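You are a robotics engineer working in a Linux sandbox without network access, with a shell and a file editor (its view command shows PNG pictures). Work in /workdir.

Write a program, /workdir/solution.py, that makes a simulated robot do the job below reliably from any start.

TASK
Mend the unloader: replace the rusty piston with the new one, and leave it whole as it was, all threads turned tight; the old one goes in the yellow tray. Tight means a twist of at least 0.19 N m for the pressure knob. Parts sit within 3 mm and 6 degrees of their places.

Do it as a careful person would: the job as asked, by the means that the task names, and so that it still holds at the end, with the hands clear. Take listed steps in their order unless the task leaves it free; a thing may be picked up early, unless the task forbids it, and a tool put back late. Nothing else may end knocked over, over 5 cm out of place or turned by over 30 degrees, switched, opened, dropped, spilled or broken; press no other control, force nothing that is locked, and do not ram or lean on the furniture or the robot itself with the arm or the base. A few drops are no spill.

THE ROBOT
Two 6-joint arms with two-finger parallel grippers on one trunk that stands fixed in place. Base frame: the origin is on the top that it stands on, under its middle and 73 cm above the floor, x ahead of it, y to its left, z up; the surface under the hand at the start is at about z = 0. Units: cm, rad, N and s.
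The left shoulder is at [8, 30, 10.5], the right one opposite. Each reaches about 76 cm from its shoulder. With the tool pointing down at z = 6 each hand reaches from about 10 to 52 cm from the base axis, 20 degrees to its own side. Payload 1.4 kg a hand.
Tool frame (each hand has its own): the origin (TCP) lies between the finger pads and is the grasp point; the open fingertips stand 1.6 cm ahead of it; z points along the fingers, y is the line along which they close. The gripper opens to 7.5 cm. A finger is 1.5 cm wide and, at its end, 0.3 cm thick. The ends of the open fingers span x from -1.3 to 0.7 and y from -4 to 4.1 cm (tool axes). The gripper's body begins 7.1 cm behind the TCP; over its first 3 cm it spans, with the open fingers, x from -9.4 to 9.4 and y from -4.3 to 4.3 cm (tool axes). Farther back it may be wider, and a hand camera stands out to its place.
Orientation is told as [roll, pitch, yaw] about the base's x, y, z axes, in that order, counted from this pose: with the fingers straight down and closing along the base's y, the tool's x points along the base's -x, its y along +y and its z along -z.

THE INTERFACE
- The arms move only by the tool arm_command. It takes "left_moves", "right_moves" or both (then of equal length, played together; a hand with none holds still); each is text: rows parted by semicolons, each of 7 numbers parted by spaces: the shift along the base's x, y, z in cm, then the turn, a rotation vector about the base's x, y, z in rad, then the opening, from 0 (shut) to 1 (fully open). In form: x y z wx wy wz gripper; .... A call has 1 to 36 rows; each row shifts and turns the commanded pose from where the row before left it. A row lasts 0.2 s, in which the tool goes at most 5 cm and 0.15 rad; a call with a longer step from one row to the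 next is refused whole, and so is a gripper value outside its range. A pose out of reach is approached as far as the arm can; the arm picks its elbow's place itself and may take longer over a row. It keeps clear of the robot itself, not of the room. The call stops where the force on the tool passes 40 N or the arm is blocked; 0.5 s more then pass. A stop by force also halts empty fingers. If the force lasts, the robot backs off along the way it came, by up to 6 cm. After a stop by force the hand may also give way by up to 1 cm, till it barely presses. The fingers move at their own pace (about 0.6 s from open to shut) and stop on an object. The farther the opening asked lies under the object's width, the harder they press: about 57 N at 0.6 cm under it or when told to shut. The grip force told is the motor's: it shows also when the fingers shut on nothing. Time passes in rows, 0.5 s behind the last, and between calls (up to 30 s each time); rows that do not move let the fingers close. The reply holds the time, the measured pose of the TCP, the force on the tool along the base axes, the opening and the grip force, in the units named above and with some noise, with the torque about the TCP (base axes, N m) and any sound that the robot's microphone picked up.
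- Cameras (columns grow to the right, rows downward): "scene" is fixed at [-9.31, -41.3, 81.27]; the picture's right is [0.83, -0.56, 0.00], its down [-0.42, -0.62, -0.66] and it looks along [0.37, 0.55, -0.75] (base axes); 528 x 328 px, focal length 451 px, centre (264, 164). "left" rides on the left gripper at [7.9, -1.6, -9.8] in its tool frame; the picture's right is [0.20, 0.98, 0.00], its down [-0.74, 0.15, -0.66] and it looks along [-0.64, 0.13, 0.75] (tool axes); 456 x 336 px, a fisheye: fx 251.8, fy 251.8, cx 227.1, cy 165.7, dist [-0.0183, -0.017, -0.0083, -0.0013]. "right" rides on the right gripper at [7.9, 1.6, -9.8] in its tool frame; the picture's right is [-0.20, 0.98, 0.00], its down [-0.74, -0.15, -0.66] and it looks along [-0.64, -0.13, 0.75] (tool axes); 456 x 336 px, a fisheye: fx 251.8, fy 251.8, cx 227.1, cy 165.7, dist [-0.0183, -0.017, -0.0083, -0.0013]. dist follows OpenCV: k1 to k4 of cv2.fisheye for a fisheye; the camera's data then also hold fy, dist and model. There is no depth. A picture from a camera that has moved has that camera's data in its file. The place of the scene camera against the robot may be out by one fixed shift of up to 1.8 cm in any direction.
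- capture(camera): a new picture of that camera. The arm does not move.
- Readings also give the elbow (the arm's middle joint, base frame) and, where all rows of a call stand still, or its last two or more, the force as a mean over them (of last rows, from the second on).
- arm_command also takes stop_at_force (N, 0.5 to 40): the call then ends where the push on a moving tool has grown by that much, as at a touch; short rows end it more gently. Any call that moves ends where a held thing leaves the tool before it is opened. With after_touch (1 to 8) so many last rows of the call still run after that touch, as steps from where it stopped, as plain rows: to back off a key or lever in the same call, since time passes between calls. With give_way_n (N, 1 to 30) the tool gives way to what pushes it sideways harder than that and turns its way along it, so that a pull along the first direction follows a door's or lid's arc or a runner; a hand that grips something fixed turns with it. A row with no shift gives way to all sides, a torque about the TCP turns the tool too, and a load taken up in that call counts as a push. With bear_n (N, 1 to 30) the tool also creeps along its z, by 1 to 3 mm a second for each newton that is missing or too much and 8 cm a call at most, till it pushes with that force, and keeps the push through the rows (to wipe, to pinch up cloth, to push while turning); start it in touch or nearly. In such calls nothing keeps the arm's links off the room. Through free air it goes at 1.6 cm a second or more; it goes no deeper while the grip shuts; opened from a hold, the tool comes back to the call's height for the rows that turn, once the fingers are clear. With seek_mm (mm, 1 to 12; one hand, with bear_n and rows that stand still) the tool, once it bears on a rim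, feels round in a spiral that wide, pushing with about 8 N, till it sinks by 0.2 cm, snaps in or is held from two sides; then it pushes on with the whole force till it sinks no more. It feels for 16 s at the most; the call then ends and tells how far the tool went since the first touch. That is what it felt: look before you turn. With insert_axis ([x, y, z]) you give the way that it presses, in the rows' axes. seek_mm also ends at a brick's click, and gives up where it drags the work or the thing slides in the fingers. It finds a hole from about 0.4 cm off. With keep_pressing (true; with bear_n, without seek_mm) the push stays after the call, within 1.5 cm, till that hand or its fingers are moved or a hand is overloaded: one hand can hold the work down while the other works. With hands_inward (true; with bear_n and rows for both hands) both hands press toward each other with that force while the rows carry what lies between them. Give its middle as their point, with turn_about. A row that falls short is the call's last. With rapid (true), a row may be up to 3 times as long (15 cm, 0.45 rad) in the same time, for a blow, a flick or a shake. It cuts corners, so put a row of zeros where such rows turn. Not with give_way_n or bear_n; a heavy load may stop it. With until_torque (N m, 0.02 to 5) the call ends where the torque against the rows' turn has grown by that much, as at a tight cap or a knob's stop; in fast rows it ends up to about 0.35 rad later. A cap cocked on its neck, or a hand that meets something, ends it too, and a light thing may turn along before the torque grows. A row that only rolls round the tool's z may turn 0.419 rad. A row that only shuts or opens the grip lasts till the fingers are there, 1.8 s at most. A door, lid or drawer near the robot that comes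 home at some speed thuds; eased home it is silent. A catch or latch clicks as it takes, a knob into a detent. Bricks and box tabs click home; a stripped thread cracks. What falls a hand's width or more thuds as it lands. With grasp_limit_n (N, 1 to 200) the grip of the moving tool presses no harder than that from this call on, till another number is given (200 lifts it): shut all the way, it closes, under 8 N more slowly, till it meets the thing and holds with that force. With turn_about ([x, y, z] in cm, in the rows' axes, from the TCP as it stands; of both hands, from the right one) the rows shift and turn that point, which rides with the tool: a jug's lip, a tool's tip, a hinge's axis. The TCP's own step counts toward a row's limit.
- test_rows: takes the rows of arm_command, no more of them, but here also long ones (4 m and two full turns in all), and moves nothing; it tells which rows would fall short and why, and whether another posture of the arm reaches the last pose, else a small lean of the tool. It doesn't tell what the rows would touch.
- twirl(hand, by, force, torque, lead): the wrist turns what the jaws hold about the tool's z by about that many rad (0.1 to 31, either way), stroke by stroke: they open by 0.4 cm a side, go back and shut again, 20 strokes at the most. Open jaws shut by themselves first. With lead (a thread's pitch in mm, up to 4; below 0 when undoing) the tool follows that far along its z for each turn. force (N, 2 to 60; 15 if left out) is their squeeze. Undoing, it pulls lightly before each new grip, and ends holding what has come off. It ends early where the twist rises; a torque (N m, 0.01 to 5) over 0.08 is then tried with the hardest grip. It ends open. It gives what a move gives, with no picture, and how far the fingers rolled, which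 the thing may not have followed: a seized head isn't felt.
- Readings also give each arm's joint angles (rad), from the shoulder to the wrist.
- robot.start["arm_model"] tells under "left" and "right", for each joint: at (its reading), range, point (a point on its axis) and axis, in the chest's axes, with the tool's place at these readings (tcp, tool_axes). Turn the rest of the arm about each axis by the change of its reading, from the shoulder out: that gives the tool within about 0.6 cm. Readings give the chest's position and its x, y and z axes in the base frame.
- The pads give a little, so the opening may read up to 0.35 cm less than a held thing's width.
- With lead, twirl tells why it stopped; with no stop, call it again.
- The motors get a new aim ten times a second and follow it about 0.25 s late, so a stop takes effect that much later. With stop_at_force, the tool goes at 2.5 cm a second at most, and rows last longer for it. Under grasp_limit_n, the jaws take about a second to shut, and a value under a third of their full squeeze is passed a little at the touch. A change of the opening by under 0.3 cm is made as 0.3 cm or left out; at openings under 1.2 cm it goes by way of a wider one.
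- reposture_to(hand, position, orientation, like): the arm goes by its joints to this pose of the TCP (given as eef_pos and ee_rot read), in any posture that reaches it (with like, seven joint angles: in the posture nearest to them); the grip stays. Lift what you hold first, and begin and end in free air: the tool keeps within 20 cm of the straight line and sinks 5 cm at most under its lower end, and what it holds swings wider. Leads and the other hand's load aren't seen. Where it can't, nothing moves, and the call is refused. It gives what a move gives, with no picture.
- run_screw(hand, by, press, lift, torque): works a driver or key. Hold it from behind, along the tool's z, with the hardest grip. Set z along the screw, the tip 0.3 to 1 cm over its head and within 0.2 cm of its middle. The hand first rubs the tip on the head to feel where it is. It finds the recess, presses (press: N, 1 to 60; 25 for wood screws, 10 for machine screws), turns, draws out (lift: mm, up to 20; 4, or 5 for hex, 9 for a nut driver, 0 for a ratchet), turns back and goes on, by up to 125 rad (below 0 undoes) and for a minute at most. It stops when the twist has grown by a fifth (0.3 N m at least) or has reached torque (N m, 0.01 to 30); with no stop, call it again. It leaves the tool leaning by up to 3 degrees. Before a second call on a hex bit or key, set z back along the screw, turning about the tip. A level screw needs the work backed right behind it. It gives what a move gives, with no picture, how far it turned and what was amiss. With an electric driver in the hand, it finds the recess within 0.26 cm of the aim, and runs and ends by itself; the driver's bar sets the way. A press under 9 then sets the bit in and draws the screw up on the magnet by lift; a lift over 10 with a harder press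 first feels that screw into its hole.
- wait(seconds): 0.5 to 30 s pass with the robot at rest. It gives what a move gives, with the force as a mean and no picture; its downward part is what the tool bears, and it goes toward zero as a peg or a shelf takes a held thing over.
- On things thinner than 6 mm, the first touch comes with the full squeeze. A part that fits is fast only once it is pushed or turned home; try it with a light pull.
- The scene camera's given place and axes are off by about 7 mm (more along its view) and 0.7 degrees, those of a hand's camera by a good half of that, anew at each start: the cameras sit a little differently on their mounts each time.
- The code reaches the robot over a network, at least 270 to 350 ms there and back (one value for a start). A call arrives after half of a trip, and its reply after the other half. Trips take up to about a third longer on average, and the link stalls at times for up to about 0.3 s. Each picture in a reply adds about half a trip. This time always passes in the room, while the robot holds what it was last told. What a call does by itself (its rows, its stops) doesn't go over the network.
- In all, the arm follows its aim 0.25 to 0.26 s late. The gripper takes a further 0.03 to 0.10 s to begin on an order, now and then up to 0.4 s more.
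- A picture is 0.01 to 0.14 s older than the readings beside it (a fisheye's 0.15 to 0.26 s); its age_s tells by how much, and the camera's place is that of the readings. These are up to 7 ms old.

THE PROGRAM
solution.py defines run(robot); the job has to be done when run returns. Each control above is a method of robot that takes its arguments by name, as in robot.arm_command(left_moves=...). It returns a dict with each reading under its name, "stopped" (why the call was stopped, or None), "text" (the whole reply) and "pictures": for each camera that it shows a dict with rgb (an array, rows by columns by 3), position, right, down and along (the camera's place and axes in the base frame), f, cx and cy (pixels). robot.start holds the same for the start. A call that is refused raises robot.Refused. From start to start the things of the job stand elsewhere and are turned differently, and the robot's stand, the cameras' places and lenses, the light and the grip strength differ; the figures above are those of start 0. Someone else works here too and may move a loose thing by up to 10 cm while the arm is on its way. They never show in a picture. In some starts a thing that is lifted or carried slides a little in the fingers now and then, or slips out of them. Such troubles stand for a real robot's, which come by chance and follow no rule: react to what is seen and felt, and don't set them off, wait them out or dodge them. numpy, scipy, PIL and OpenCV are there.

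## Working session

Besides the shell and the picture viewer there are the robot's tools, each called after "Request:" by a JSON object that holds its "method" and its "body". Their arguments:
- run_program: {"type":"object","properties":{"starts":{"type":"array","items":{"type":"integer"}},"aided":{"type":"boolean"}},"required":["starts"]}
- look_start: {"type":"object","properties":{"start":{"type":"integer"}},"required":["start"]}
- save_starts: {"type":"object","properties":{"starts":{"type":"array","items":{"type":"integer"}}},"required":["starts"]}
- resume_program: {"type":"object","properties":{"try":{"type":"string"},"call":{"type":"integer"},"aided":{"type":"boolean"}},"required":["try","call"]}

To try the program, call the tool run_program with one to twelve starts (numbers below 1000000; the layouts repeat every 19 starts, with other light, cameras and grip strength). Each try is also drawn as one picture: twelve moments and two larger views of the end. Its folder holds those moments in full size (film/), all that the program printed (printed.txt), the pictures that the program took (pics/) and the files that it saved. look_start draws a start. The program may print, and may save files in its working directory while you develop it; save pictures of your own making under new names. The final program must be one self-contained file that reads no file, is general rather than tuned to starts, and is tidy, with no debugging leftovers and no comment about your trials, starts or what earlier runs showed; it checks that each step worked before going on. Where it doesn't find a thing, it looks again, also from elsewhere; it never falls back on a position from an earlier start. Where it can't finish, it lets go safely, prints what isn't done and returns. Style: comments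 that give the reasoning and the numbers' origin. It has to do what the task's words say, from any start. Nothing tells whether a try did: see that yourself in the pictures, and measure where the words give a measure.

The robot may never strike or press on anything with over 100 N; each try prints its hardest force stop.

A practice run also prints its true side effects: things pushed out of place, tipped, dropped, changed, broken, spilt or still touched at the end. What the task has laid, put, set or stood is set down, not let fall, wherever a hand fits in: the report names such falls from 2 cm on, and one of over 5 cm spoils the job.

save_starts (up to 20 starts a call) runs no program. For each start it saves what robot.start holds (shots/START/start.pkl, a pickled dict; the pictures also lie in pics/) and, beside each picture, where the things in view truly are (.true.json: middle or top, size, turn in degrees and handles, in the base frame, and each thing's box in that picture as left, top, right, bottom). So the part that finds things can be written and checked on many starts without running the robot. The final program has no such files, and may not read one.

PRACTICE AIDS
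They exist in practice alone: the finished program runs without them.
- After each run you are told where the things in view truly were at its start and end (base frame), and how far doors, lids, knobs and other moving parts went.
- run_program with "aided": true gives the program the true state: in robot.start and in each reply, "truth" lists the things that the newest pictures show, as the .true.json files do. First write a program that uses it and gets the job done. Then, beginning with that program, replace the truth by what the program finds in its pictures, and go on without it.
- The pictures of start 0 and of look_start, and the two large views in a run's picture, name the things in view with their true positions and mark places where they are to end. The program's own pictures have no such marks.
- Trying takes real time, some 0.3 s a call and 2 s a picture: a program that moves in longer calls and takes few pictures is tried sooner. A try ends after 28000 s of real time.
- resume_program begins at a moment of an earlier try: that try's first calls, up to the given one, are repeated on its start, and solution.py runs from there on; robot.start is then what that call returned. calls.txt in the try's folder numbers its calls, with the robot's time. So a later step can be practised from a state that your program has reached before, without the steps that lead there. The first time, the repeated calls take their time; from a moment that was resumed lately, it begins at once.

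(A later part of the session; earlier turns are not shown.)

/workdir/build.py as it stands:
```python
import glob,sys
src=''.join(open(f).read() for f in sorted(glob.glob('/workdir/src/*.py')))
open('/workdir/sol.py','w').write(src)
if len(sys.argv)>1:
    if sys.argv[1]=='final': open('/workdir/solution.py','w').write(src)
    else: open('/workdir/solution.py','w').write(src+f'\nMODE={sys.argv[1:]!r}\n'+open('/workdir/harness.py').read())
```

```bash
cd /workdir && python build.py && cat src/10_basics.py src/20_view.py
```

```text
"""Replace the rusty piston of the unloader valve and put the valve together again.

From the bottom up the valve is: body, piston, guide, spring, knob (see its leaflet).
Only the knob has a thread; the other parts lie loose under it.

The joint readings are degrees off and the parts fit within 2 mm, so each arm is
first calibrated on the valve with its own camera. After that every grasp and every
fit is aimed by a close picture, ended by touch and checked before the next step.

Lengths are in cm and angles in rad, in the base frame unless a comment says otherwise.
Sizes of things were measured in calibrated close pictures and by the grip's opening.
"""
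from collections import namedtuple
from contextlib import suppress
from copy import copy
from dataclasses import dataclass, replace
from itertools import chain, islice, product

import cv2
import numpy as np
from scipy.optimize import least_squares
from scipy.spatial.transform import Rotation


class Failed(Exception):
    """The job cannot go on."""


class Blocked(Failed):
    """A hand does not get where it should."""


class Lost(Exception):
    """A part has left the fingers, or is not where it was thought to be. Tells how, and where that was."""


# ---------------------------------------------------------------------------- geometry

X, Y, UP = np.eye(3)
TOOL_DOWN = np.diag([-1.0, 1.0, -1.0])  # the tool's axes at roll = pitch = yaw = 0


def turn(vector):
    """The matrix of a rotation vector."""
    return cv2.Rodrigues(np.asarray(vector, float))[0]


def turn_of(matrix):
    """The rotation vector of a matrix."""
    return cv2.Rodrigues(matrix)[0].ravel()


def length(vectors):
    return np.linalg.norm(vectors, axis=-1)


def unit(vectors):
    return vectors / (length(vectors)[..., None] + 1e-12)


def at(place, z):
    """The point over or under a place at height z."""
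    return np.array([place[0], place[1], z], float)


def apart(a, b):
    """The level distance between places."""
    return length(np.asarray(a)[..., :2] - np.asarray(b)[..., :2])


def wrapped(angle, period=2 * np.pi):
    return (angle + period / 2) % period - period / 2


def heading(angle):
    return np.stack([np.cos(angle), np.sin(angle), np.zeros_like(angle)], -1)


def direction(vector):
    return np.arctan2(vector[1], vector[0])


def grid(xs, ys, zs=(0.0,)):
    return np.stack(np.meshgrid(xs, ys, zs, indexing="ij"), -1).reshape(-1, 3).astype(float)


def span(half, step):
    """Evenly spaced values from -half to half."""
    return np.linspace(-half, half, 2 * round(half / step) + 1)


@dataclass
class Solid:
    """A stack of cylinders, each (radius, from, to) along an axis that starts at the foot."""

    sections: tuple
    foot: np.ndarray
    axis: np.ndarray

    @property
    def middle(self):
        return self.foot + max(high for _, _, high in self.sections) / 2 * self.axis

    @property
    def tilt(self):
        return np.arccos(np.clip(self.axis[2], -1, 1))

    def in_axes(self, position, axes):
        return Solid(self.sections, (self.foot - position) @ axes, self.axis @ axes)

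    def from_axes(self, position, axes):
        return Solid(self.sections, position + axes @ self.foot, axes @ self.axis)

    def extent(self, direction):
        """How far it reaches from its middle along a direction."""
        cosine = self.axis @ direction
        return (self.foot - self.middle) @ direction + max(
            end * cosine + radius * np.sqrt(max(1 - cosine ** 2, 0)) for radius, *ends in self.sections for end in ends)

    def _split(self, vectors):
        along = vectors @ self.axis
        return along, vectors - along[..., None] * self.axis

    def distance(self, points):
        """How far each point lies outside (below 0: inside)."""
        along, across = self._split(points - self.foot)
        gaps = []
        for radius, low, high in self.sections:
            out = np.stack([length(across) - radius, np.maximum(low - along, along - high)], -1)
            gaps.append(length(np.maximum(out, 0)) + np.minimum(out.max(-1), 0))
        return np.min(gaps, 0)

    def crosses(self, eye, points, margin=0.0, beyond=False):
        """Which sight lines meet the solid before their point (with beyond: anywhere)."""
        eye_along, eye_across = self._split(eye - self.foot)
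        along, across = self._split(points - eye)
        along = np.where(abs(along) < 1e-9, 1e-9, along)
        nearest = -(across @ eye_across) / (length(across) ** 2 + 1e-12)
        met = np.zeros(along.shape, bool)
        for radius, low, high in self.sections:
            a, b = (low - margin - eye_along) / along, (high + margin - eye_along) / along
            first = np.maximum(np.minimum(a, b), 0)
            last = np.minimum(np.maximum(a, b), np.inf if beyond else 1)
            gap = length(eye_across + np.clip(nearest, first, last)[..., None] * across)
            met |= (first < last) & (gap < radius + margin)
        return met

    def skin(self):
        """Points on the rims, enough to keep the solid clear of other things."""
        side = unit(np.cross(self.axis, X if abs(self.axis[0]) < 0.7 else Y))
        ring = heading(np.arange(12) * np.pi / 6) @ [side, np.cross(self.axis, side), self.axis]
        return np.vstack([self.foot + end * self.axis + radius * ring
                          for radius, *ends in self.sections for end in ends])


# -------------------------------------------------------------------------- the things

# Picture layers. A thing is higher in its layer than what lies round it. STEEL is the
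# brightness with either sign, since polished steel mirrors whatever is near.
BRIGHT, DARK, RED, BLUE, YELLOW, GREEN, STEEL = range(7)


SPARE = 1.3  # what the open fingers leave on each side of a part


@dataclass(eq=False)
class Part:
    name: str
    sections: tuple  # cylinders (radius, from, to), counted from the foot
    layer: int  # the layer that its outline shows in
    marks: tuple  # circles on it, (radius, height, layer): the layer is higher above or within
    tint: float  # its blue layer over its bright one
    sure: float  # the contrast from which an outline counts as the part
    tilts: tuple  # the angles from upright at which it can lie after a fall
    width: float  # what the grip reads on it
    hold: float  # height of the TCP over the foot in a grasp from above
    pinch: float  # how far from the foot a leaning hand takes it
    seat: float  # height of the foot when it sits in the valve
    entry: float  # height of the foot where the tightest fit begins
    clear: float  # height of the foot from which it is free to move sideways
    greenest: float = 0.4  # the most that its green layer is over its bright one
    glints: tuple = ()  # more marks, which the light makes only while it stands upright
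    band: tuple = None  # a green ring round it: radius, from, to
    reversible: bool = False  # both ends are alike
    place: str = "valve"  # or "bench" (which takes in the tray), or "hand"
    solid: Solid = None  # where it is, if known and not in a hand
    elusive: bool = False  # it shows only from afar, as when it leans on something

    @property
    def height(self):
        return max(high for _, _, high in self.sections)

    @property
    def opening(self):
        return 2 * (max(radius for radius, _, _ in self.sections) + SPARE)

    def placed(self, foot, axis=UP):
        return Solid(self.sections, np.asarray(foot, float), np.asarray(axis, float))

    def about(self, middle, axis):
        return self.placed(middle - self.height / 2 * axis, axis)


PISTON = ((0.89, 0.0, 1.15), (0.57, 1.15, 4.3))
DISC_RADIUS, DISC_HEIGHT = 1.107, 5.95  # the red disc on the knob, over the knob's foot
NECK_TOP = 5.6
KNOB_SEAT = 4.4  # the knob's foot when it is screwed home
THREAD_TRAVEL, THREAD_PITCH = 0.6, 0.15
THREAD_TURN = 2 * np.pi * THREAD_TRAVEL / THREAD_PITCH  # four turns


def make_parts():
    """Knob, spring, guide, rusty piston and new piston.

    The fingertips stand 1.6 cm ahead of the TCP. The holds keep them 0.25 cm over the
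    valve's neck (piston, guide), over the guide (spring) and 0.9 cm over the foot (knob).
    """
    piston = dict(sections=PISTON, tilts=(1.66,), width=1.1, hold=4.45, pinch=3.1,
                  seat=3.0, entry=NECK_TOP, clear=NECK_TOP)
    # The new piston mirrors the bench. What shows of it is its dark green O-ring and
    # the light on its chamfers.
    glints = ((0.89, 0.25, GREEN), (0.89, 0.36, DARK), (0.89, 0.82, BRIGHT), (0.89, 1.14, BRIGHT),
              (0.63, 1.15, DARK), (0.58, 4.17, BRIGHT), (0.48, 4.3, DARK))
    return (
        Part("knob", ((2.24, 0.0, 5.7), (1.8, 5.7, DISC_HEIGHT)), DARK, ((DISC_RADIUS, DISC_HEIGHT, RED),),
             tint=0.0, sure=0.55, tilts=(np.pi / 2, np.pi), width=4.4, hold=2.5, pinch=3.8,
             seat=KNOB_SEAT + THREAD_TRAVEL, entry=NECK_TOP, clear=9.7),
        Part("spring", ((1.21, 0.0, 2.95), (1.27, 0.17, 2.83)), BLUE, ((0.92, 2.95, DARK),),
             tint=0.7, sure=0.45, tilts=(np.pi / 2,), width=2.55, hold=2.3, pinch=1.9,
             seat=6.5, entry=6.9, clear=7.4, reversible=True),
        Part("guide", ((0.88, 0.0, 0.77), (1.475, 0.77, 1.61), (0.82, 1.61, 2.01)), BRIGHT,
             ((0.61, 0.0, DARK), (0.61, 2.01, DARK)), glints=((1.475, 1.52, BRIGHT),),
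             tint=-0.1, sure=0.5, tilts=(0.93, np.pi / 2, np.pi), width=2.88, hold=2.65, pinch=1.2,
             seat=4.8, entry=7.4, clear=7.4),
        Part("rusty piston", layer=DARK, marks=(), tint=-0.7, greenest=-0.15, sure=0.5, **piston),
        Part("new piston", layer=STEEL, marks=(), glints=glints, tint=0.0, sure=0.25, band=(0.89, 0.36, 0.72),
             place="bench", **piston),
    )


PLATE_HALF, PLATE_TOP = (3.215, 5.617), 0.3
WASHER_AT, WASHER_RADIUS = (2.2, 4.5, 0.515), 0.576
TRAY_HALF, TRAY_FLOOR, TRAY_RIM = (5.0, 6.5), 0.4, 2.2


@dataclass
class Valve:
    """The valve's body, bolted to the bench. Its ports lie along its own y."""

    foot: np.ndarray
    yaw: float

    @property
    def axes(self):
        return turn(self.yaw * UP)

    def solids(self):
        ports = Solid(((1.35, -4.8, 4.8),), at(self.foot, 2.0), self.axes[:, 1])
        return [ports, Solid(((2.75, 0.6, 3.7), (2.1, 3.7, 4.4), (1.7, 4.4, NECK_TOP)), self.foot, UP)]


# ---------------------------------------------------------------------------- the hand

FULL_OPENING = 7.5
FINGERTIP = 1.6
# A finger's outline as its own camera sees it, in tool axes, with y counted from its pad:
# down the outer front edge, round the tip and back along the pad's rear edge.
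FINGER_OUTLINE = np.array([
    [0.79, 2.14, -4.9], [0.8, 1.35, -3.0], [0.77, 0.66, -1.29], [0.74, 0.46, 0.0],
    [0.7, 0.21, 1.52], [0.56, -0.01, 1.59], [-0.43, -0.03, 1.54], [-1.76, -0.03, 0.0],
    [-3.05, 0.05, -1.5], [-4.37, 0.14, -3.0]])
HEEL_X, HEEL_Z = -9.4, -4.6  # where that rear edge ends, as the other hand's camera shows


def finger_section(z):
    """The rear edge (tool x) and the thickness of a finger, a wedge that flares to its heel, at tool z."""
    rear = np.interp(z, (HEEL_Z, -3.9, -3.0, FINGERTIP), (HEEL_X, -6.5, -4.4, -0.45))
    return rear, np.interp(z, FINGER_OUTLINE[:5, 2], FINGER_OUTLINE[:5, 1])


def inside_hand(points, opening, margin):
    """Which points, in tool axes, lie within the fingers or the gripper's body."""
    x, y, z = np.moveaxis(points, -1, 0)
    rear, thickness = finger_section(z)
    out = abs(y) - opening / 2
    finger = ((z < FINGERTIP + margin) & (rear - margin < x) & (x < 0.8 + margin)
              & (-margin < out) & (out < thickness + margin))
    return finger | ((z < -5.0) & (x < 1.5) & (abs(y) < 7.0))


def hand_points(opening):
    """Points on the hand's skin in tool axes; the body's box is that of the robot's data."""
    points = []
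    for z in (*np.linspace(FINGERTIP, HEEL_Z, 9), -5.8):
        rear, thickness = finger_section(z)
        pads = opening / 2 + np.array([0.0, thickness])
        points.append(grid(np.linspace(rear, 0.8, 2 + int(-rear)), np.r_[pads, -pads], [z]))
    points.append(grid(span(9.4, 1.2), span(4.3, 1.1), [-7.1]))
    points.append(grid([0.0, 9.4], span(4.3, 2.0), [-9.0, -11.0]))  # the camera
    points.append(grid([-9.4, 0.0], span(4.3, 2.0), np.arange(-9.0, -22.0, -2.0)))  # the wrist
    return np.vstack(points)


def swept_points(shut, opening):
    """Points that the pads' edges pass as they go from one opening to the other."""
    ys = np.linspace(shut, opening, 4) / 2
    return (FINGER_OUTLINE * [1, 0, 1] + np.r_[ys, -ys][:, None, None] * Y).reshape(-1, 3)


def downward(pitch):
    """The way down in tool axes. With a pitch over 0 the camera's side is the low one."""
    return np.array([np.sin(pitch), 0.0, np.cos(pitch)])


def finger_depth(pitch):
    return (FINGER_OUTLINE @ downward(pitch)).max()


def least_height(pitch):
    """How high the TCP has to stay over a floor, for the sake of the fingertips, the heels and the camera."""
    corners = np.array([[HEEL_X, 0.0, HEEL_Z], [9.4, 0.0, -7.1]])
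    return max(finger_depth(pitch) + 0.15, (corners @ downward(pitch)).max() + 0.5)


def landing(part, load):
    """The tool's pitch for setting a load (a Solid in tool axes) down, and the tilt that it then has.

    That is the most upright of its resting tilts that the hand can give it. None of the
    parts tips over from 0.25 rad, so that much may be left for it to rock the rest of the way.
    """
    upright, by_its_ends = np.arctan2(-load.axis[0], -load.axis[2]), abs(load.axis[1]) > 0.5
    for tilt, lacking in product((0.0, *part.tilts), (0.0, 0.12, 0.25)):
        pitch = upright - np.sign(upright) * (tilt + lacking)
        depth = load.middle @ downward(pitch) + load.extent(downward(pitch))
        if not by_its_ends and abs(pitch) < 0.9 and depth > least_height(pitch) - 0.1:
            return pitch, tilt
    return 0.0, part.tilts[0]


# ---------------------------------------------------------------------------- pictures

# Points along edges, the direction out of the thing at each, and the layer to look in.
Outline = namedtuple("Outline", "points outward layers")
# The shift and turn that bring an outline onto its edges, the share of its points that
# found one, and the information matrix of the six numbers.
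Fit = namedtuple("Fit", "shift turn share information")


def outline_of(points, outward, layer):
    return Outline(points, np.broadcast_to(outward, points.shape), np.full(len(points), layer))


def joined(outlines):
    return Outline(*map(np.concatenate, zip(*outlines)))


def kept(outline, keep):
    return Outline(*(column[keep] for column in outline))


def picture_axes(picture):
    columns = np.array([picture["right"], picture["down"], picture["along"]]).T
    return Rotation.from_matrix(columns).as_matrix()


class View:
    """A picture and the camera that took it; a hand's camera also knows its mount and grip."""

    def __init__(self, picture, mount=None, opening=None):
        self.rgb = np.asarray(picture["rgb"], np.float32)
        self.size = np.array(self.rgb.shape[1::-1])
        self.focal = np.array([picture["f"], picture.get("fy", picture["f"])])
        self.centre = np.array([picture["cx"], picture["cy"]])
        self.dist = picture["dist"] if picture.get("model") == "fisheye" else None
        self.eye, self.axes = np.array(picture["position"], float), picture_axes(picture)
        self.mount, self.opening = mount, opening
        self.set_colours(np.median(self.rgb, (0, 1)))

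    def set_colours(self, grey):
        """Make the layers, in units of the bench's grey, which takes out light and cast."""
        red, green, blue = np.moveaxis(cv2.GaussianBlur(self.rgb, (0, 0), 0.6) / (grey + 1), -1, 0)
        bright = (red + green + blue) / 3
        faint_green = 5 * cv2.GaussianBlur(green - (red + blue) / 2, (0, 0), 0.8)  # for the O-ring
        self.layers = np.array([bright, -bright, red - (green + blue) / 2, blue - (red + green) / 2,
                                (red + green) / 2 - blue, faint_green, bright], np.float32)

    def _lens(self, angle):
        return 1 + sum(k * angle ** (2 * n + 2) for n, k in enumerate(self.dist))

    def project(self, points):
        local = (points - self.eye) @ self.axes
        if self.dist is None:
            scale = 1 / np.maximum(local[..., 2], 1e-6)
        else:
            radius = length(local[..., :2]) + 1e-12
            angle = np.minimum(np.arctan2(radius, local[..., 2]), 1.3)  # the lens ends sooner
            scale = angle * self._lens(angle) / radius
        return self.centre + self.focal * local[..., :2] * scale[..., None]

    def rays(self, pixels):
        flat = (pixels - self.centre) / self.focal
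        angle = radius = length(flat)[..., None]
        if self.dist is None:
            angle = np.arctan(radius)
        else:
            for _ in range(8):
                angle = radius / self._lens(np.minimum(angle, 1.3))
        return np.concatenate([unit(flat) * np.sin(angle), np.cos(angle)], -1) @ self.axes.T

    def on_level(self, pixels, z):
        """Where the pixels' rays meet the level plane at height z."""
        rays = self.rays(pixels)
        return self.eye + rays * (z - self.eye[2]) / np.minimum(rays[..., 2:], -1e-6)

    def sample(self, layers, pixels):
        """Layer values at an array of pixels with two leading axes."""
        u, v = np.moveaxis(np.clip(pixels, 1, self.size - 2), -1, 0)
        stack = self.layers.reshape(-1, self.size[0])
        return cv2.remap(stack, np.float32(u), np.float32(v + layers * self.size[1]), cv2.INTER_CUBIC)

    def value(self, layer, points):
        """A layer's values where a list of points shows."""
        pixels = self.project(points).reshape(-1, 2)
        padded = np.resize(pixels, (len(pixels) // 1000 + 1, 1000, 2))
        return self.sample(layer, padded).ravel()[:len(pixels)].reshape(points.shape[:-1])

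    def sees(self, points, solids=(), margin=0.15):
        """Which points are in the picture and hidden by neither the hand nor the solids."""
        pixels = self.project(points)
        seen = ((pixels > 3) & (pixels < self.size - 4)).all(-1)
        if self.dist is not None:
            seen &= length(pixels - self.centre) < 0.49 * self.size[0]  # the fisheye's circle
        if self.mount is not None:
            eye, axes = self.mount
            lines = (points[seen] - self.eye) @ self.axes @ axes.T
            # The hand lies between 5 and 15 cm from its camera.
            steps = np.minimum(np.arange(5.0, 15.1, 0.4), length(lines)[:, None] - 2 * margin)
            along = eye + unit(lines)[:, None] * steps[..., None]
            seen[seen] = ~inside_hand(along, self.opening, margin).any(1)
        for solid in solids:
            seen &= ~solid.crosses(self.eye, points, margin)
        return seen

    def edges(self, outline):
        """An outline's pixels and their outward normals in the picture."""
        pixels = self.project(outline.points)
        rays = unit(outline.points - self.eye)
        return pixels, unit(self.project(outline.points + 0.01 * np.cross(
            rays, np.cross(outline.outward, rays))) - pixels)


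def squared_to_sight(points, tangents, outward, eye):
    """The direction out of an edge that is square both to the edge and to the sight line."""
    normals = unit(np.cross(tangents, points - eye))
    return normals * np.where((normals * outward).sum(-1) < 0, -1, 1)[:, None]


def circle_outline(centre, axis, radius, layer, eye, count):
    side = unit(np.cross(axis, centre - eye) + 1e-6 * X)
    spokes = heading((np.arange(count) + 0.5) * 2 * np.pi / count) @ [side, np.cross(axis, side), axis]
    points = centre + radius * spokes
    return outline_of(points, squared_to_sight(points, np.cross(axis, spokes), spokes, eye), layer)


def contrast(view, outline, pixels, normals, gap, free=None):
    """For each row of pixels, how well it parts the inside from the outside, from -1 to 1.

    Each point counts up to a step of 0.2 greys, so that a few strong edges cannot win.
    With a mask, only free pixels count; a row may lose a third of its points unpunished.
    """
    steps = (view.sample(outline.layers, pixels - gap * normals)
             - view.sample(outline.layers, pixels + gap * normals))
    steps = np.clip(np.where(outline.layers == STEEL, abs(steps), steps) / 0.2, -1, 1)
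    if free is None:
        return steps.mean(1)
    counts = cv2.remap(free, np.float32(pixels), None, cv2.INTER_NEAREST)
    return (steps * counts).sum(1) / np.maximum(counts.sum(1), 0.67 * steps.shape[1])


def contrast_in_place(view, outline, free=None):
    pixels, normals = view.edges(outline)
    return contrast(view, outline, pixels[None], normals, 1.3, free)[0]


def strongest_edges(view, layers, pixels, normals, reach):
    """Offset along its normal (pixels) and strength of the best edge near each pixel."""
    offsets = span(reach + 1, 0.5)
    line = pixels[:, None] + offsets[:, None] * normals[:, None]
    aside = normals[:, None, ::-1] * [1, -1]
    profile = np.mean([view.sample(layers[:, None], line + k * aside) for k in (-1, 0, 1)], 0)
    fall = profile[:, :-2] - profile[:, 2:]
    fall = np.where(layers[:, None] == STEEL, abs(fall), fall)
    best = 1 + np.argmax(fall[:, 1:-1] * np.exp(-0.5 * (offsets[2:-2] / reach) ** 2), 1)
    before, peak, after = (fall[np.arange(len(best)), best + k] for k in (-1, 0, 1))
    fraction = 0.5 * (before - after) / np.minimum(before - 2 * peak + after, -1e-9)
    return offsets[best + 1] + 0.5 * np.clip(fraction, -1, 1), peak


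def fit_outline(view, outline, pivot, sigma, axes=np.eye(3), reaches=(5, 3, 2, 2)):
    """Move an outline rigidly onto the picture's edges.

    sigma is the doubt in its shift along and its turn about the given axes through the pivot.
    """
    prior = np.diag(1 / np.square(sigma))
    move, information = np.zeros(6), np.zeros((6, 6))
    if len(outline.points) < 10:
        return Fit(move[:3], np.eye(3), 0.0, information)

    def moved():
        spin = turn(axes @ move[3:])
        points = (outline.points - pivot) @ spin.T + pivot + axes @ move[:3]
        return Outline(points, outline.outward @ spin.T, outline.layers)

    for reach in reaches:
        pixels, normals = view.edges(moved())
        offsets, strength = strongest_edges(view, outline.layers, pixels, normals, reach)
        targets = pixels + offsets[:, None] * normals
        # Grain alone makes falls of about 0.015 greys a pixel; from 0.07 on an edge is sure.
        trust = np.clip((strength - 0.015) / 0.055, 0, 1)
        for _ in range(4):
            points = moved().points
            misses = [((view.project(points + nudge) - targets) * normals).sum(1)
                      for nudge in np.vstack([np.zeros(3), 1e-3 * np.eye(3)])]
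            miss, slopes = misses[0], (np.array(misses[1:]) - misses[0]).T / 1e-3
            jacobian = np.hstack([slopes @ axes, np.cross(points - pivot, slopes) @ axes])
            # Neighbouring points share their errors, so each counts as good to 0.6 pixel only.
            weights = trust / (1 + (4 * miss / reach) ** 2) / 0.6 ** 2
            information = jacobian.T @ (jacobian * weights[:, None])
            move -= np.linalg.solve(information + prior, jacobian.T @ (weights * miss) + prior @ move)
    share = np.mean((abs(miss) < 0.8) & (trust > 0.1))
    return Fit(axes @ move[:3], turn(axes @ move[3:]), share, information)


def shifted_onto_edges(view, outline, shifts, gap):
    """The outline at the best of the given shifts, and that shift."""
    pixels = view.project(outline.points + shifts[:, None])
    shift = shifts[np.argmax(contrast(view, outline, pixels, view.edges(outline)[1], gap))]
    return outline._replace(points=outline.points + shift), shift


def measure_mount(view, nominal):
    """The camera's true place and axes in the tool frame, from its view of the open fingers."""
    view.eye, view.axes = nominal
    share = (np.arange(7) + 0.5)[:, None, None] / 7
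    runs = np.diff(FINGER_OUTLINE, axis=0)
    points = (FINGER_OUTLINE[:-1] + share * runs).reshape(-1, 3) + view.opening / 2 * Y
    fingers = []
    for side in (1, -1):
        corners, tangents = points * [1, side, 1], np.tile(runs, (7, 1)) * [1, side, 1]
        fingers.append(outline_of(corners, side * unit(np.cross(corners - view.eye, tangents)), DARK))
    # The mount is off by about 4 mm and 0.4 degrees, by the robot's data.
    shifts = grid(span(1.2, 0.12), span(0.9, 0.1), span(1.2, 0.12))
    outline, shift = shifted_onto_edges(view, joined(fingers), shifts, 2.5)
    fit = fit_outline(view, outline, view.eye + shift, [0.4] * 3 + [0.005] * 3, reaches=(4, 3, 2, 2))
    if fit.share < 0.6:
        return None
    return view.eye - fit.turn.T @ (shift + fit.shift), fit.turn.T @ view.axes
```

```bash
cd /workdir && cat src/30_find.py src/40_arm.py
```

```text
# ------------------------------------------------------------------------ finding things

DISC_TOP = KNOB_SEAT + DISC_HEIGHT


def plate_outline(valve, eye):
    """The dark foot plate's edge and its four bright washers."""
    outlines = []
    for across, along in ((0, 1), (1, 0)):
        for side in (1, -1):
            outward = side * valve.axes[:, across]
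            # The far edge shows by its top, the near one by its bottom.
            z = PLATE_TOP if (eye - valve.foot) @ outward < PLATE_HALF[across] else 0.0
            points = (at(valve.foot, z) + PLATE_HALF[across] * outward
                      + span(PLATE_HALF[along] - 0.3, 0.36)[:, None] * valve.axes[:, along])
            outlines.append(outline_of(
                points, squared_to_sight(points, valve.axes[:, along], outward, eye), DARK))
    for corner in grid([1, -1], [1, -1], [1]):
        centre = valve.foot + valve.axes @ (corner * WASHER_AT)
        outlines.append(circle_outline(centre, UP, WASHER_RADIUS, BRIGHT, eye, 8))
    return joined(outlines)


def visible(view, outline, solids):
    return kept(outline, view.sees(outline.points, solids))


def is_red(redness, greenness, brightness):
    """The knob's red, as against the orange of the tray's shaded wall."""
    return (redness > 0.55 * brightness + 0.2) & (greenness < -redness)


def red_discs(view):
    """Places of red spots on black that are as large as the disc of a screwed-on knob would be there."""
    red = is_red(*view.layers[[RED, GREEN, BRIGHT]])
    _, _, stats, centres = cv2.connectedComponentsWithStats(red.astype(np.uint8))
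    discs, ring = [], heading(np.arange(16) * np.pi / 8)
    for area, centre in zip(stats[1:, cv2.CC_STAT_AREA], centres[1:]):
        top = view.on_level(centre, DISC_TOP)
        expected = cv2.contourArea(np.float32(view.project(top + DISC_RADIUS * ring))) + 1
        if area > 15 and 0.55 < area / expected < 1.9 and np.median(view.value(BRIGHT, top + 1.7 * ring)) < 0.7:
            discs.append(top)
    return discs


def find_valve(view, knob):
    """The valve with its knob on, anywhere within the arms' reach, or None.

    It is a red disc over brass ports on a dark plate. The leaflet's printed valves are flat,
    so their ports and plates are not where a sight line expects them.
    """
    best, best_score = None, 0.55
    shifts = grid(span(1.6, 0.2), span(1.6, 0.2))  # a camera that is 6 degrees off sees the plate 1 cm off
    for top, yaw in product(red_discs(view), span(np.pi / 2, 0.035)):
        valve, solids = Valve(at(top, 0.0), yaw), [knob.placed(at(top, KNOB_SEAT))]
        outline = visible(view, plate_outline(valve, view.eye), valve.solids() + solids)
        outline = kept(outline, outline.layers == DARK)
        if not (8 < top[0] < 50 and abs(top[1]) < 30) or len(outline.points) < 25:
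            continue
        scores = contrast(view, outline, view.project(outline.points + shifts[:, None]), view.edges(outline)[1], 1.5)
        ports = valve.foot + shifts[np.argmax(scores)] + grid([-0.5, 0.5], span(3.6, 0.6), [2.0]) @ valve.axes.T
        ports = ports[view.sees(ports, solids)]
        brass = view.value(YELLOW, ports) > 0.4 * view.value(BRIGHT, ports)
        if scores.max() > best_score and brass.sum() > 0.5 * len(brass):
            best, best_score = valve, scores.max()
    return best


def move_camera(view, pivot, shift, spin):
    """Move the camera so that a thing that seemed shifted and turned about a pivot no longer does."""
    view.eye = pivot + spin.T @ (view.eye - pivot - shift)
    view.axes = spin.T @ view.axes


def anchor_on_knob(view, valve):
    """Shift a camera that is some cm off till the knob's disc is in its place. True if that was seen."""
    top = at(valve.foot, DISC_TOP)
    discs = [disc for disc in red_discs(view) if apart(disc, top) < 6]
    if discs:
        move_camera(view, top, min(discs, key=lambda disc: apart(disc, top)) - top, np.eye(3))
    return bool(discs)


def swing_onto_plate(view, valve, solids):
    """Turn an anchored camera about the disc till the plate is about in its place. True if that shows."""
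    top, outline = at(valve.foot, DISC_TOP), visible(view, plate_outline(valve, view.eye), solids)
    if len(outline.points) < 30:
        return False
    # The robot's data allow 6 degrees (0.1 rad); the valve's yaw is only rough so far.
    spins = np.array([turn(vector) for vector in grid(span(0.12, 0.015), span(0.12, 0.015), span(0.16, 0.02))])
    rows = view.project((outline.points - top) @ spins.transpose(0, 2, 1) + top)
    scores = contrast(view, outline, rows, view.edges(outline)[1], 2.0)
    move_camera(view, top, np.zeros(3), spins[np.argmax(scores)])
    return True


def sight_valve(view, valve, solids, sigma, with_disc=False):
    """Correct the view's camera on the valve. Gives the last fit's information, or None."""
    pivot = at(valve.foot, NECK_TOP)
    outline = visible(view, plate_outline(valve, view.eye), solids)
    if len(outline.points) < 30:
        return None
    if with_disc:
        disc = circle_outline(at(valve.foot, DISC_TOP), UP, DISC_RADIUS, RED, view.eye, 36)
        outline = joined([outline, visible(view, disc, ())])
    fit = fit_outline(view, outline, pivot, np.repeat(sigma, 3), reaches=(5, 4, 3, 2, 2))
    if fit.share < 0.65:
        return None
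    move_camera(view, pivot, fit.shift, fit.turn)
    return fit.information


def part_outline(part, solid, eye, step=0.22):
    """The silhouette of a part, and the marks on its top if that faces the camera."""
    across = np.cross(solid.axis, np.cross(eye - solid.foot, solid.axis))
    facing = unit(across)
    outlines = []
    for radius, low, high in solid.sections:
        for end in (low, high):
            rim = circle_outline(solid.foot + end * solid.axis, solid.axis, radius, part.layer,
                                 eye, 2 * round(np.pi * radius / step))
            # Out of the cylinder is away from its middle, also where a rim is seen edge-on.
            away = rim.points - solid.foot - (low + high) / 2 * solid.axis
            outlines.append(rim._replace(outward=rim.outward * np.sign((rim.outward * away).sum(1))[:, None]))
        cosine = radius / max(length(across), radius)
        for side in (1, -1):
            spoke = cosine * facing + side * np.sqrt(1 - cosine ** 2) * np.cross(solid.axis, facing)
            heights = np.arange(low + step / 2, high, step)[:, None]
            outlines.append(outline_of(solid.foot + heights * solid.axis + radius * spoke, spoke, part.layer))
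    outline = joined(outlines)
    outlines = [kept(outline, ~solid.crosses(eye, outline.points + 0.04 * outline.outward, beyond=True))]
    upright = solid.tilt < 0.5
    if part.band and not upright:
        radius, low, high = part.band
        spokes = heading(span(1.3, step / 3)) @ [facing, np.cross(solid.axis, facing), solid.axis]
        for end, outward in ((low, -solid.axis), (high, solid.axis)):
            points = solid.foot + end * solid.axis + radius * spokes
            normals = squared_to_sight(points, np.cross(solid.axis, spokes), outward, eye)
            outlines.append(outline_of(points, normals, GREEN))
    for radius, height, layer in part.marks + (part.glints if upright else ()):
        centre = solid.foot + height * solid.axis
        mark = circle_outline(centre, solid.axis, radius, layer, eye, 2 * round(np.pi * radius / step))
        proud = mark.points + 0.02 * (unit(mark.points - centre) + (1 if height else -1) * solid.axis)
        outlines.append(kept(mark, ~solid.crosses(eye, proud)))
    return joined(outlines)


def fit_part(view, part, solid, sigma, axes=np.eye(3), solids=(), reaches=(4, 3, 2, 2)):
    """The part moved onto its edges in the picture."""
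    fit = fit_outline(view, visible(view, part_outline(part, solid, view.eye), solids),
                      solid.middle, sigma, axes, reaches)
    return part.about(solid.middle + fit.shift, fit.turn @ solid.axis)


# ----------------------------------------------------------------------------- the arms

NEAR_FOOT = 20.0  # nearer to its foot an arm may be in its own hand's way
NEAR_TRUNK = 17.0  # the trunk's radius, the hand's 9.4 cm and a margin
TRANSIT = 7.0  # nothing travels lower, since the knob (6 cm) may have been moved into the way

# Where the hand's tip is (the TCP, or the foot of the part that it holds), how far the
# hand is turned from pointing away from its shoulder, and its tilt as a rotation vector.
Pose = namedtuple("Pose", "point spin tilt", defaults=[np.zeros(3)])
# A camera pose that the valve gave, how well it is known, and the joint angles read with it.
Sighting = namedtuple("Sighting", "eye axes whitening angles")


def lifted(pose, by):
    return pose._replace(point=pose.point + by * UP)


class Arm:
    """One arm: its model, the model's calibration, and its moves in true coordinates."""

    def __init__(self, robot, side):
        self.robot, self.side = robot, side
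        model = robot.start["arm_model"][side]
        chest = np.array(robot.start["chest position"])
        self.joints = [n for n, (low, high) in enumerate(model["range"]) if high > low]
        self.home, self.limits, points, axes = (
            np.array(model[key], float)[self.joints] for key in ("at", "range", "point", "axis"))
        self.limits[2, 0] = 0.62  # an elbow bent so far leaves a cm of reach for sag and friction
        self.pivots, self.hinges = points + chest, unit(axes)
        self.home_tool = (model["tcp"] + chest,
                          Rotation.from_matrix(np.transpose(model["tool_axes"])).as_matrix())
        self.base = self.pivots[0]

        self.other = None
        self.out = False  # only one arm is over the bench; the other keeps to its rest pose
        self.barred = []  # poses that the hand has failed to get to
        self.uncalibrate()
        self.empty()
        self.take_readings(robot.start)
        self.aim = self.read  # the commanded pose, in the readings' terms
        self.trim = np.zeros(6)  # how far it has to lie off the wanted pose, for sag and friction
        self.grip = self.opening

        picture, (position, axes) = robot.start["pictures"][side], self.read
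        self.told_mount = ((picture["position"] - position) @ axes, axes.T @ picture_axes(picture))
        self.mount, self.first_view = self.told_mount, View(picture)

    # --- model

    def forward(self, angles):
        """The tool's position and axes at these joint angles, and the Jacobian."""
        spin, shift, hinges, pivots = np.eye(3), np.zeros(3), [], []
        for hinge, pivot, angle in zip(self.hinges, self.pivots, angles - self.home):
            hinges.append(spin @ hinge)
            pivots.append(spin @ pivot + shift)
            spin = spin @ turn(hinge * angle)
            shift = pivots[-1] - spin @ pivot
        position = spin @ self.home_tool[0] + shift
        jacobian = np.hstack([np.cross(hinges, position - pivots), hinges]).T
        return position, spin @ self.home_tool[1], jacobian

    def inverse(self, position, axes):
        """The joint angles for a tool pose, and whether they reach it."""
        angles = self.home.copy()
        for joint, angle in ((0, self.bearing(position)), (5, self.spin_of(position, axes))):
            angles[joint] += angle * np.sign(self.hinges[joint][2])
        for _ in range(25):
            now, now_axes, jacobian = self.forward(angles)
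            error = np.r_[position - now, turn_of(axes @ now_axes.T)]
            if length(error[:3]) < 1e-3 and length(error[3:]) < 1e-4:
                return angles, True
            step = np.linalg.lstsq(jacobian, error, rcond=None)[0]
            angles += step * min(1, 0.5 / abs(step).max())
        return angles, False

    def bearing(self, point):
        return direction(point - self.base)

    def spin_of(self, point, axes):
        return wrapped(direction(np.cross(axes[:, 1], UP) - axes[:, 0]) - self.bearing(point))

    def tool(self, read=None):
        """The tool's true position and axes, now or at an earlier reading."""
        position, axes, _ = self.forward(self.inverse(*(read or self.read))[0] + self.offsets)
        return position + self.shift, axes

    def as_read(self, position, axes):
        """What the readings show when the tool truly is at this pose."""
        return self.forward(self.inverse(position - self.shift, axes)[0] - self.offsets)[:2]

    def uncalibrate(self):
        self.offsets, self.shift = np.zeros(6), np.zeros(3)  # the errors of the readings
        self.sightings = []

    @property
    def calibrated(self):
        return len(self.sightings) >= 3  # from three sides, each of the nine errors shows

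    def calibrate(self, valve):
        """Find the joint offsets and the shift that explain all sightings of the valve."""
        pivot = at(valve.foot, NECK_TOP)
        # The wrist's joints carry the error of several degrees that the robot's data tell of.
        # The first joint also takes up the error in the valve's yaw.
        sigma = np.r_[np.radians([3.0, 0.5, 0.5, 4.0, 2.5, 2.5]), 4.0, 4.0, 4.0]

        def misses(scaled):
            errors, rows = scaled * sigma, [scaled]
            for sighting in self.sightings:
                position, axes, _ = self.forward(sighting.angles + errors[:6])
                spin = axes @ self.mount[1] @ sighting.axes.T
                seems = position + errors[6:] + axes @ self.mount[0] + spin @ (pivot - sighting.eye)
                rows.append(sighting.whitening @ np.r_[seems - pivot, turn_of(spin)])
            return np.concatenate(rows)

        result = least_squares(misses, np.r_[self.offsets, self.shift] / sigma, loss="soft_l1", f_scale=2.0)
        self.offsets, self.shift = np.split(result.x * sigma, [6])

    def rebase(self, valve):
        """The valve as this arm's readings place it, which beats the first picture's guess.

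        So the valve takes over the turn and the level shift that the calibration gave the arm.
        """
        way, yaw = valve.foot - self.tool()[0], -self.offsets[0] * self.hinges[0][2]
        self.offsets[0] = 0.0
        self.shift += at(self.read[0] - self.tool()[0], 0.0)
        return Valve(at(self.read[0] + turn(yaw * UP) @ way, 0.0), valve.yaw + yaw)

    def note_sighting(self, view, information):
        # Play in the joints leaves about 0.6 mm and 0.15 degrees that no offset explains.
        spread = np.linalg.inv(information + 1e-3 * np.eye(6)) + np.diag(np.repeat([0.06, 0.003], 3) ** 2)
        whitening = np.linalg.cholesky(np.linalg.inv(spread)).T
        self.sightings.append(Sighting(view.eye, view.axes, whitening, self.inverse(*self.read)[0]))

    # --- poses of the tip

    def empty(self):
        self.load, self.pitch, self.tip = None, 0.0, np.zeros(3)

    def hold(self, part, load):
        """Note the Solid in the fingers (tool axes).

        Poses now tell where its underside is, and count as untilted at the pitch for setting it down.
        """
        self.load, self.pitch = load, landing(part, load)[0]
        self.tip = load.middle + load.extent(downward(self.pitch)) * downward(self.pitch)

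    def tool_at(self, pose):
        axes = (turn(pose.tilt) @ turn((self.bearing(pose.point) + pose.spin) * UP)
                @ TOOL_DOWN @ turn(-self.pitch * Y))
        return pose.point - axes @ self.tip, axes

    def pose(self):
        position, axes = self.tool()
        point, axes = position + axes @ self.tip, axes @ turn(self.pitch * Y)
        tilt = unit(np.cross(axes[:, 2], UP)) * np.arccos(np.clip(-axes[2, 2], -1, 1))
        return Pose(point, self.spin_of(point, turn(-tilt) @ axes), tilt)

    def slack(self, pose):
        """How far the joints stay from their limits at a pose (below 0: out of reach)."""
        position, axes = self.tool_at(pose)
        angles, reached = self.inverse(position - self.shift, axes)
        angles -= self.offsets
        return min((angles - self.limits[:, 0]).min(), (self.limits[:, 1] - angles).min()) if reached else -0.15

    def leaned(self, pose, most):
        """The pose with the outward lean that it needs to be reached, or None beyond the most.

        The wrist cannot point the fingers straight down high above the bench or far out.
        """
        lean = 0.0
        while lean <= most:
            tried = pose._replace(tilt=pose.tilt + lean * np.cross(heading(self.bearing(pose.point)), UP))
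            lacking = 0.035 - self.slack(tried)
            if lacking <= 0:
                return tried
            lean += np.clip(0.7 * lacking, 0.008, 0.1)
        return None

    def path(self, start, end, step=2.5, lean=0.8, angle=0.13, bow=0.0):
        """Poses, one for each row, along a line that bends only round the robot; None if out of reach.

        With a bow, its middle lies that much farther from the trunk.
        """
        swing = end.spin + self.bearing(end.point) - start.spin - self.bearing(start.point)
        count = int(np.ceil(max(length(end.point - start.point) / step, 1,
                                np.hypot(swing, length(end.tilt - start.tilt)) / angle)))
        poses = []
        for share in np.arange(1, count + 1) / count:
            point, spin, tilt = (a + share * (b - a) for a, b in zip(start, end))
            point += bow * np.sin(np.pi * share) * heading(direction(point))
            for centre, near in ((self.base, NEAR_FOOT), (np.zeros(3), NEAR_TRUNK)):
                least = min(apart(start.point, centre), apart(end.point, centre), near)
                point += max(least - apart(point, centre), 0.0) * heading(direction(point - centre))
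            poses.append(self.leaned(Pose(point, spin, tilt), lean))
            if poses[-1] is None:
                return None
        return poses

    def skin(self, pose, opening=None, slide=0.0):
        """Points on the hand and on what it holds, at a pose; also where that is if it slides down so far."""
        position, axes = self.tool_at(pose)
        points = position + hand_points(self.opening if opening is None else opening) @ axes.T
        if self.load is None:
            return points
        load = self.load.from_axes(position, axes).skin()
        return np.vstack([points, load, load - slide * UP])

    @property
    def slide(self):
        """How far the load may slide down in the fingers and still be held: about half its height."""
        return 0.0 if self.load is None else self.load.extent(downward(self.pitch))

    def held(self):
        """The Solid in the fingers, in the base frame."""
        return self.load.from_axes(*self.tool())

    # --- commands

    def take_readings(self, reply):
        def reading(name):
            return np.array(reply[f"{self.side}_{name}"], float)

        self.read = reading("eef_pos"), Rotation.from_euler("xyz", reading("ee_rot")).as_matrix() @ TOOL_DOWN
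        self.opening, self.twist = float(reading("opening")), reading("wrist_torque")[2]

    def moves(self, rows):
        return {f"{self.side}_moves": ";".join(
            " ".join(f"{number:.5f}" for number in [*row, self.grip / FULL_OPENING]) for row in rows)}

    def steps_to(self, poses):
        """The shifts and turns that take the command through poses, and the command then."""
        steps, aim = [], self.aim
        for pose in poses:
            position, axes = self.as_read(*self.tool_at(pose))
            before, aim = aim, (position + self.trim[:3], turn(self.trim[3:]) @ axes)
            steps.append(np.r_[aim[0] - before[0], turn_of(aim[1] @ before[1].T)])
        return steps, aim

    def permits(self, pose):
        """Whether the hand can come down to a pose without meeting the robot itself; the robot knows."""
        if any(apart(pose.point, bar.point) < 2.0 and abs(pose.spin - bar.spin) < 0.2 for bar in self.barred):
            return False
        over = lifted(pose, max(TRANSIT + FINGERTIP - pose.point[2], 0.0))
        legs = [self.path(self.pose(), over, step=8.0, angle=0.5), self.path(over, pose, step=4.0)]
        if None in legs:
            return False
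        answer = self.robot.test_rows(**self.moves(self.steps_to(chain(*legs))[0]))["text"]
        return ("robot's body" if self.other.out else "would meet") not in answer  # that one will make way

    def send(self, rows, **options):
        """Play rows of shifts and turns. False if they were stopped or fell short."""
        for first in range(0, len(rows), 36):
            reply = self.robot.arm_command(**self.moves(rows[first:first + 36]), **options)
            self.take_readings(reply)
            whole = not reply["stopped"] and "out of reach" not in reply["text"]
            if not whole:
                self.aim = self.read  # the robot has done the same
            if self.load is not None and (self.opening < 0.5 or "left the tool" in reply["text"]):
                place = self.held().middle
                self.empty()
                raise Lost("has slipped out of the fingers", place)
            if not whole:
                return False
        return True

    def follow(self, poses, **options):
        """Move through the poses, a row for each unless that would be too long."""
        rows, longest = [], np.array([4.5, 0.4 if options.get("rapid") else 0.145])
        steps, self.aim = self.steps_to(poses)
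        for step in steps:
            count = 1 + int(max(length(step.reshape(2, 3)) / longest))
            rows += [step / count] * count
        return self.send(rows, **options)

    def error(self, pose):
        """The shift and the turn that the hand lacks to a pose."""
        now, (position, axes) = self.tool(), self.tool_at(pose)
        return np.r_[position - now[0], turn_of(axes @ now[1].T)]

    def settle(self, pose, within, tries=5):
        """Trim the command until the tip is so near the pose; sticking joints need some tries."""
        for _ in range(tries):
            miss = self.pose().point - pose.point
            error = self.error(pose)
            if length(miss[:2]) < within and abs(miss[2]) < 1.3 * within and length(error[3:]) < 0.015:
                return
            unexplained = error - self.steps_to([pose])[0][0]
            self.trim = np.clip(self.trim + unexplained, *np.outer([-1, 1], np.repeat([1.5, 0.06], 3)))
            self.follow([pose])

    def set_grip(self, opening, expected=None):
        self.grip = opening
        for _ in range(2):  # the fingers are sometimes late
            self.send([np.zeros(6)])
            if abs(self.opening - (expected or opening)) < 0.22:
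                return True
        return False

    def look(self):
        """A picture, placed by the calibrated model: the camera's told place is cm off."""
        picture = self.robot.capture(camera=self.side)["pictures"][self.side]
        return self.placed(View(picture, self.mount, self.opening), self.tool())

    def view_from(self, pose):
        """A View that serves to tell what the camera would see from a pose."""
        view = self.placed(copy(self.first_view), self.tool_at(pose))
        view.opening = FULL_OPENING
        return view

    def placed(self, view, tool):
        view.mount = self.mount
        view.eye, view.axes = tool[0] + tool[1] @ self.mount[0], tool[1] @ self.mount[1]
        return view
```

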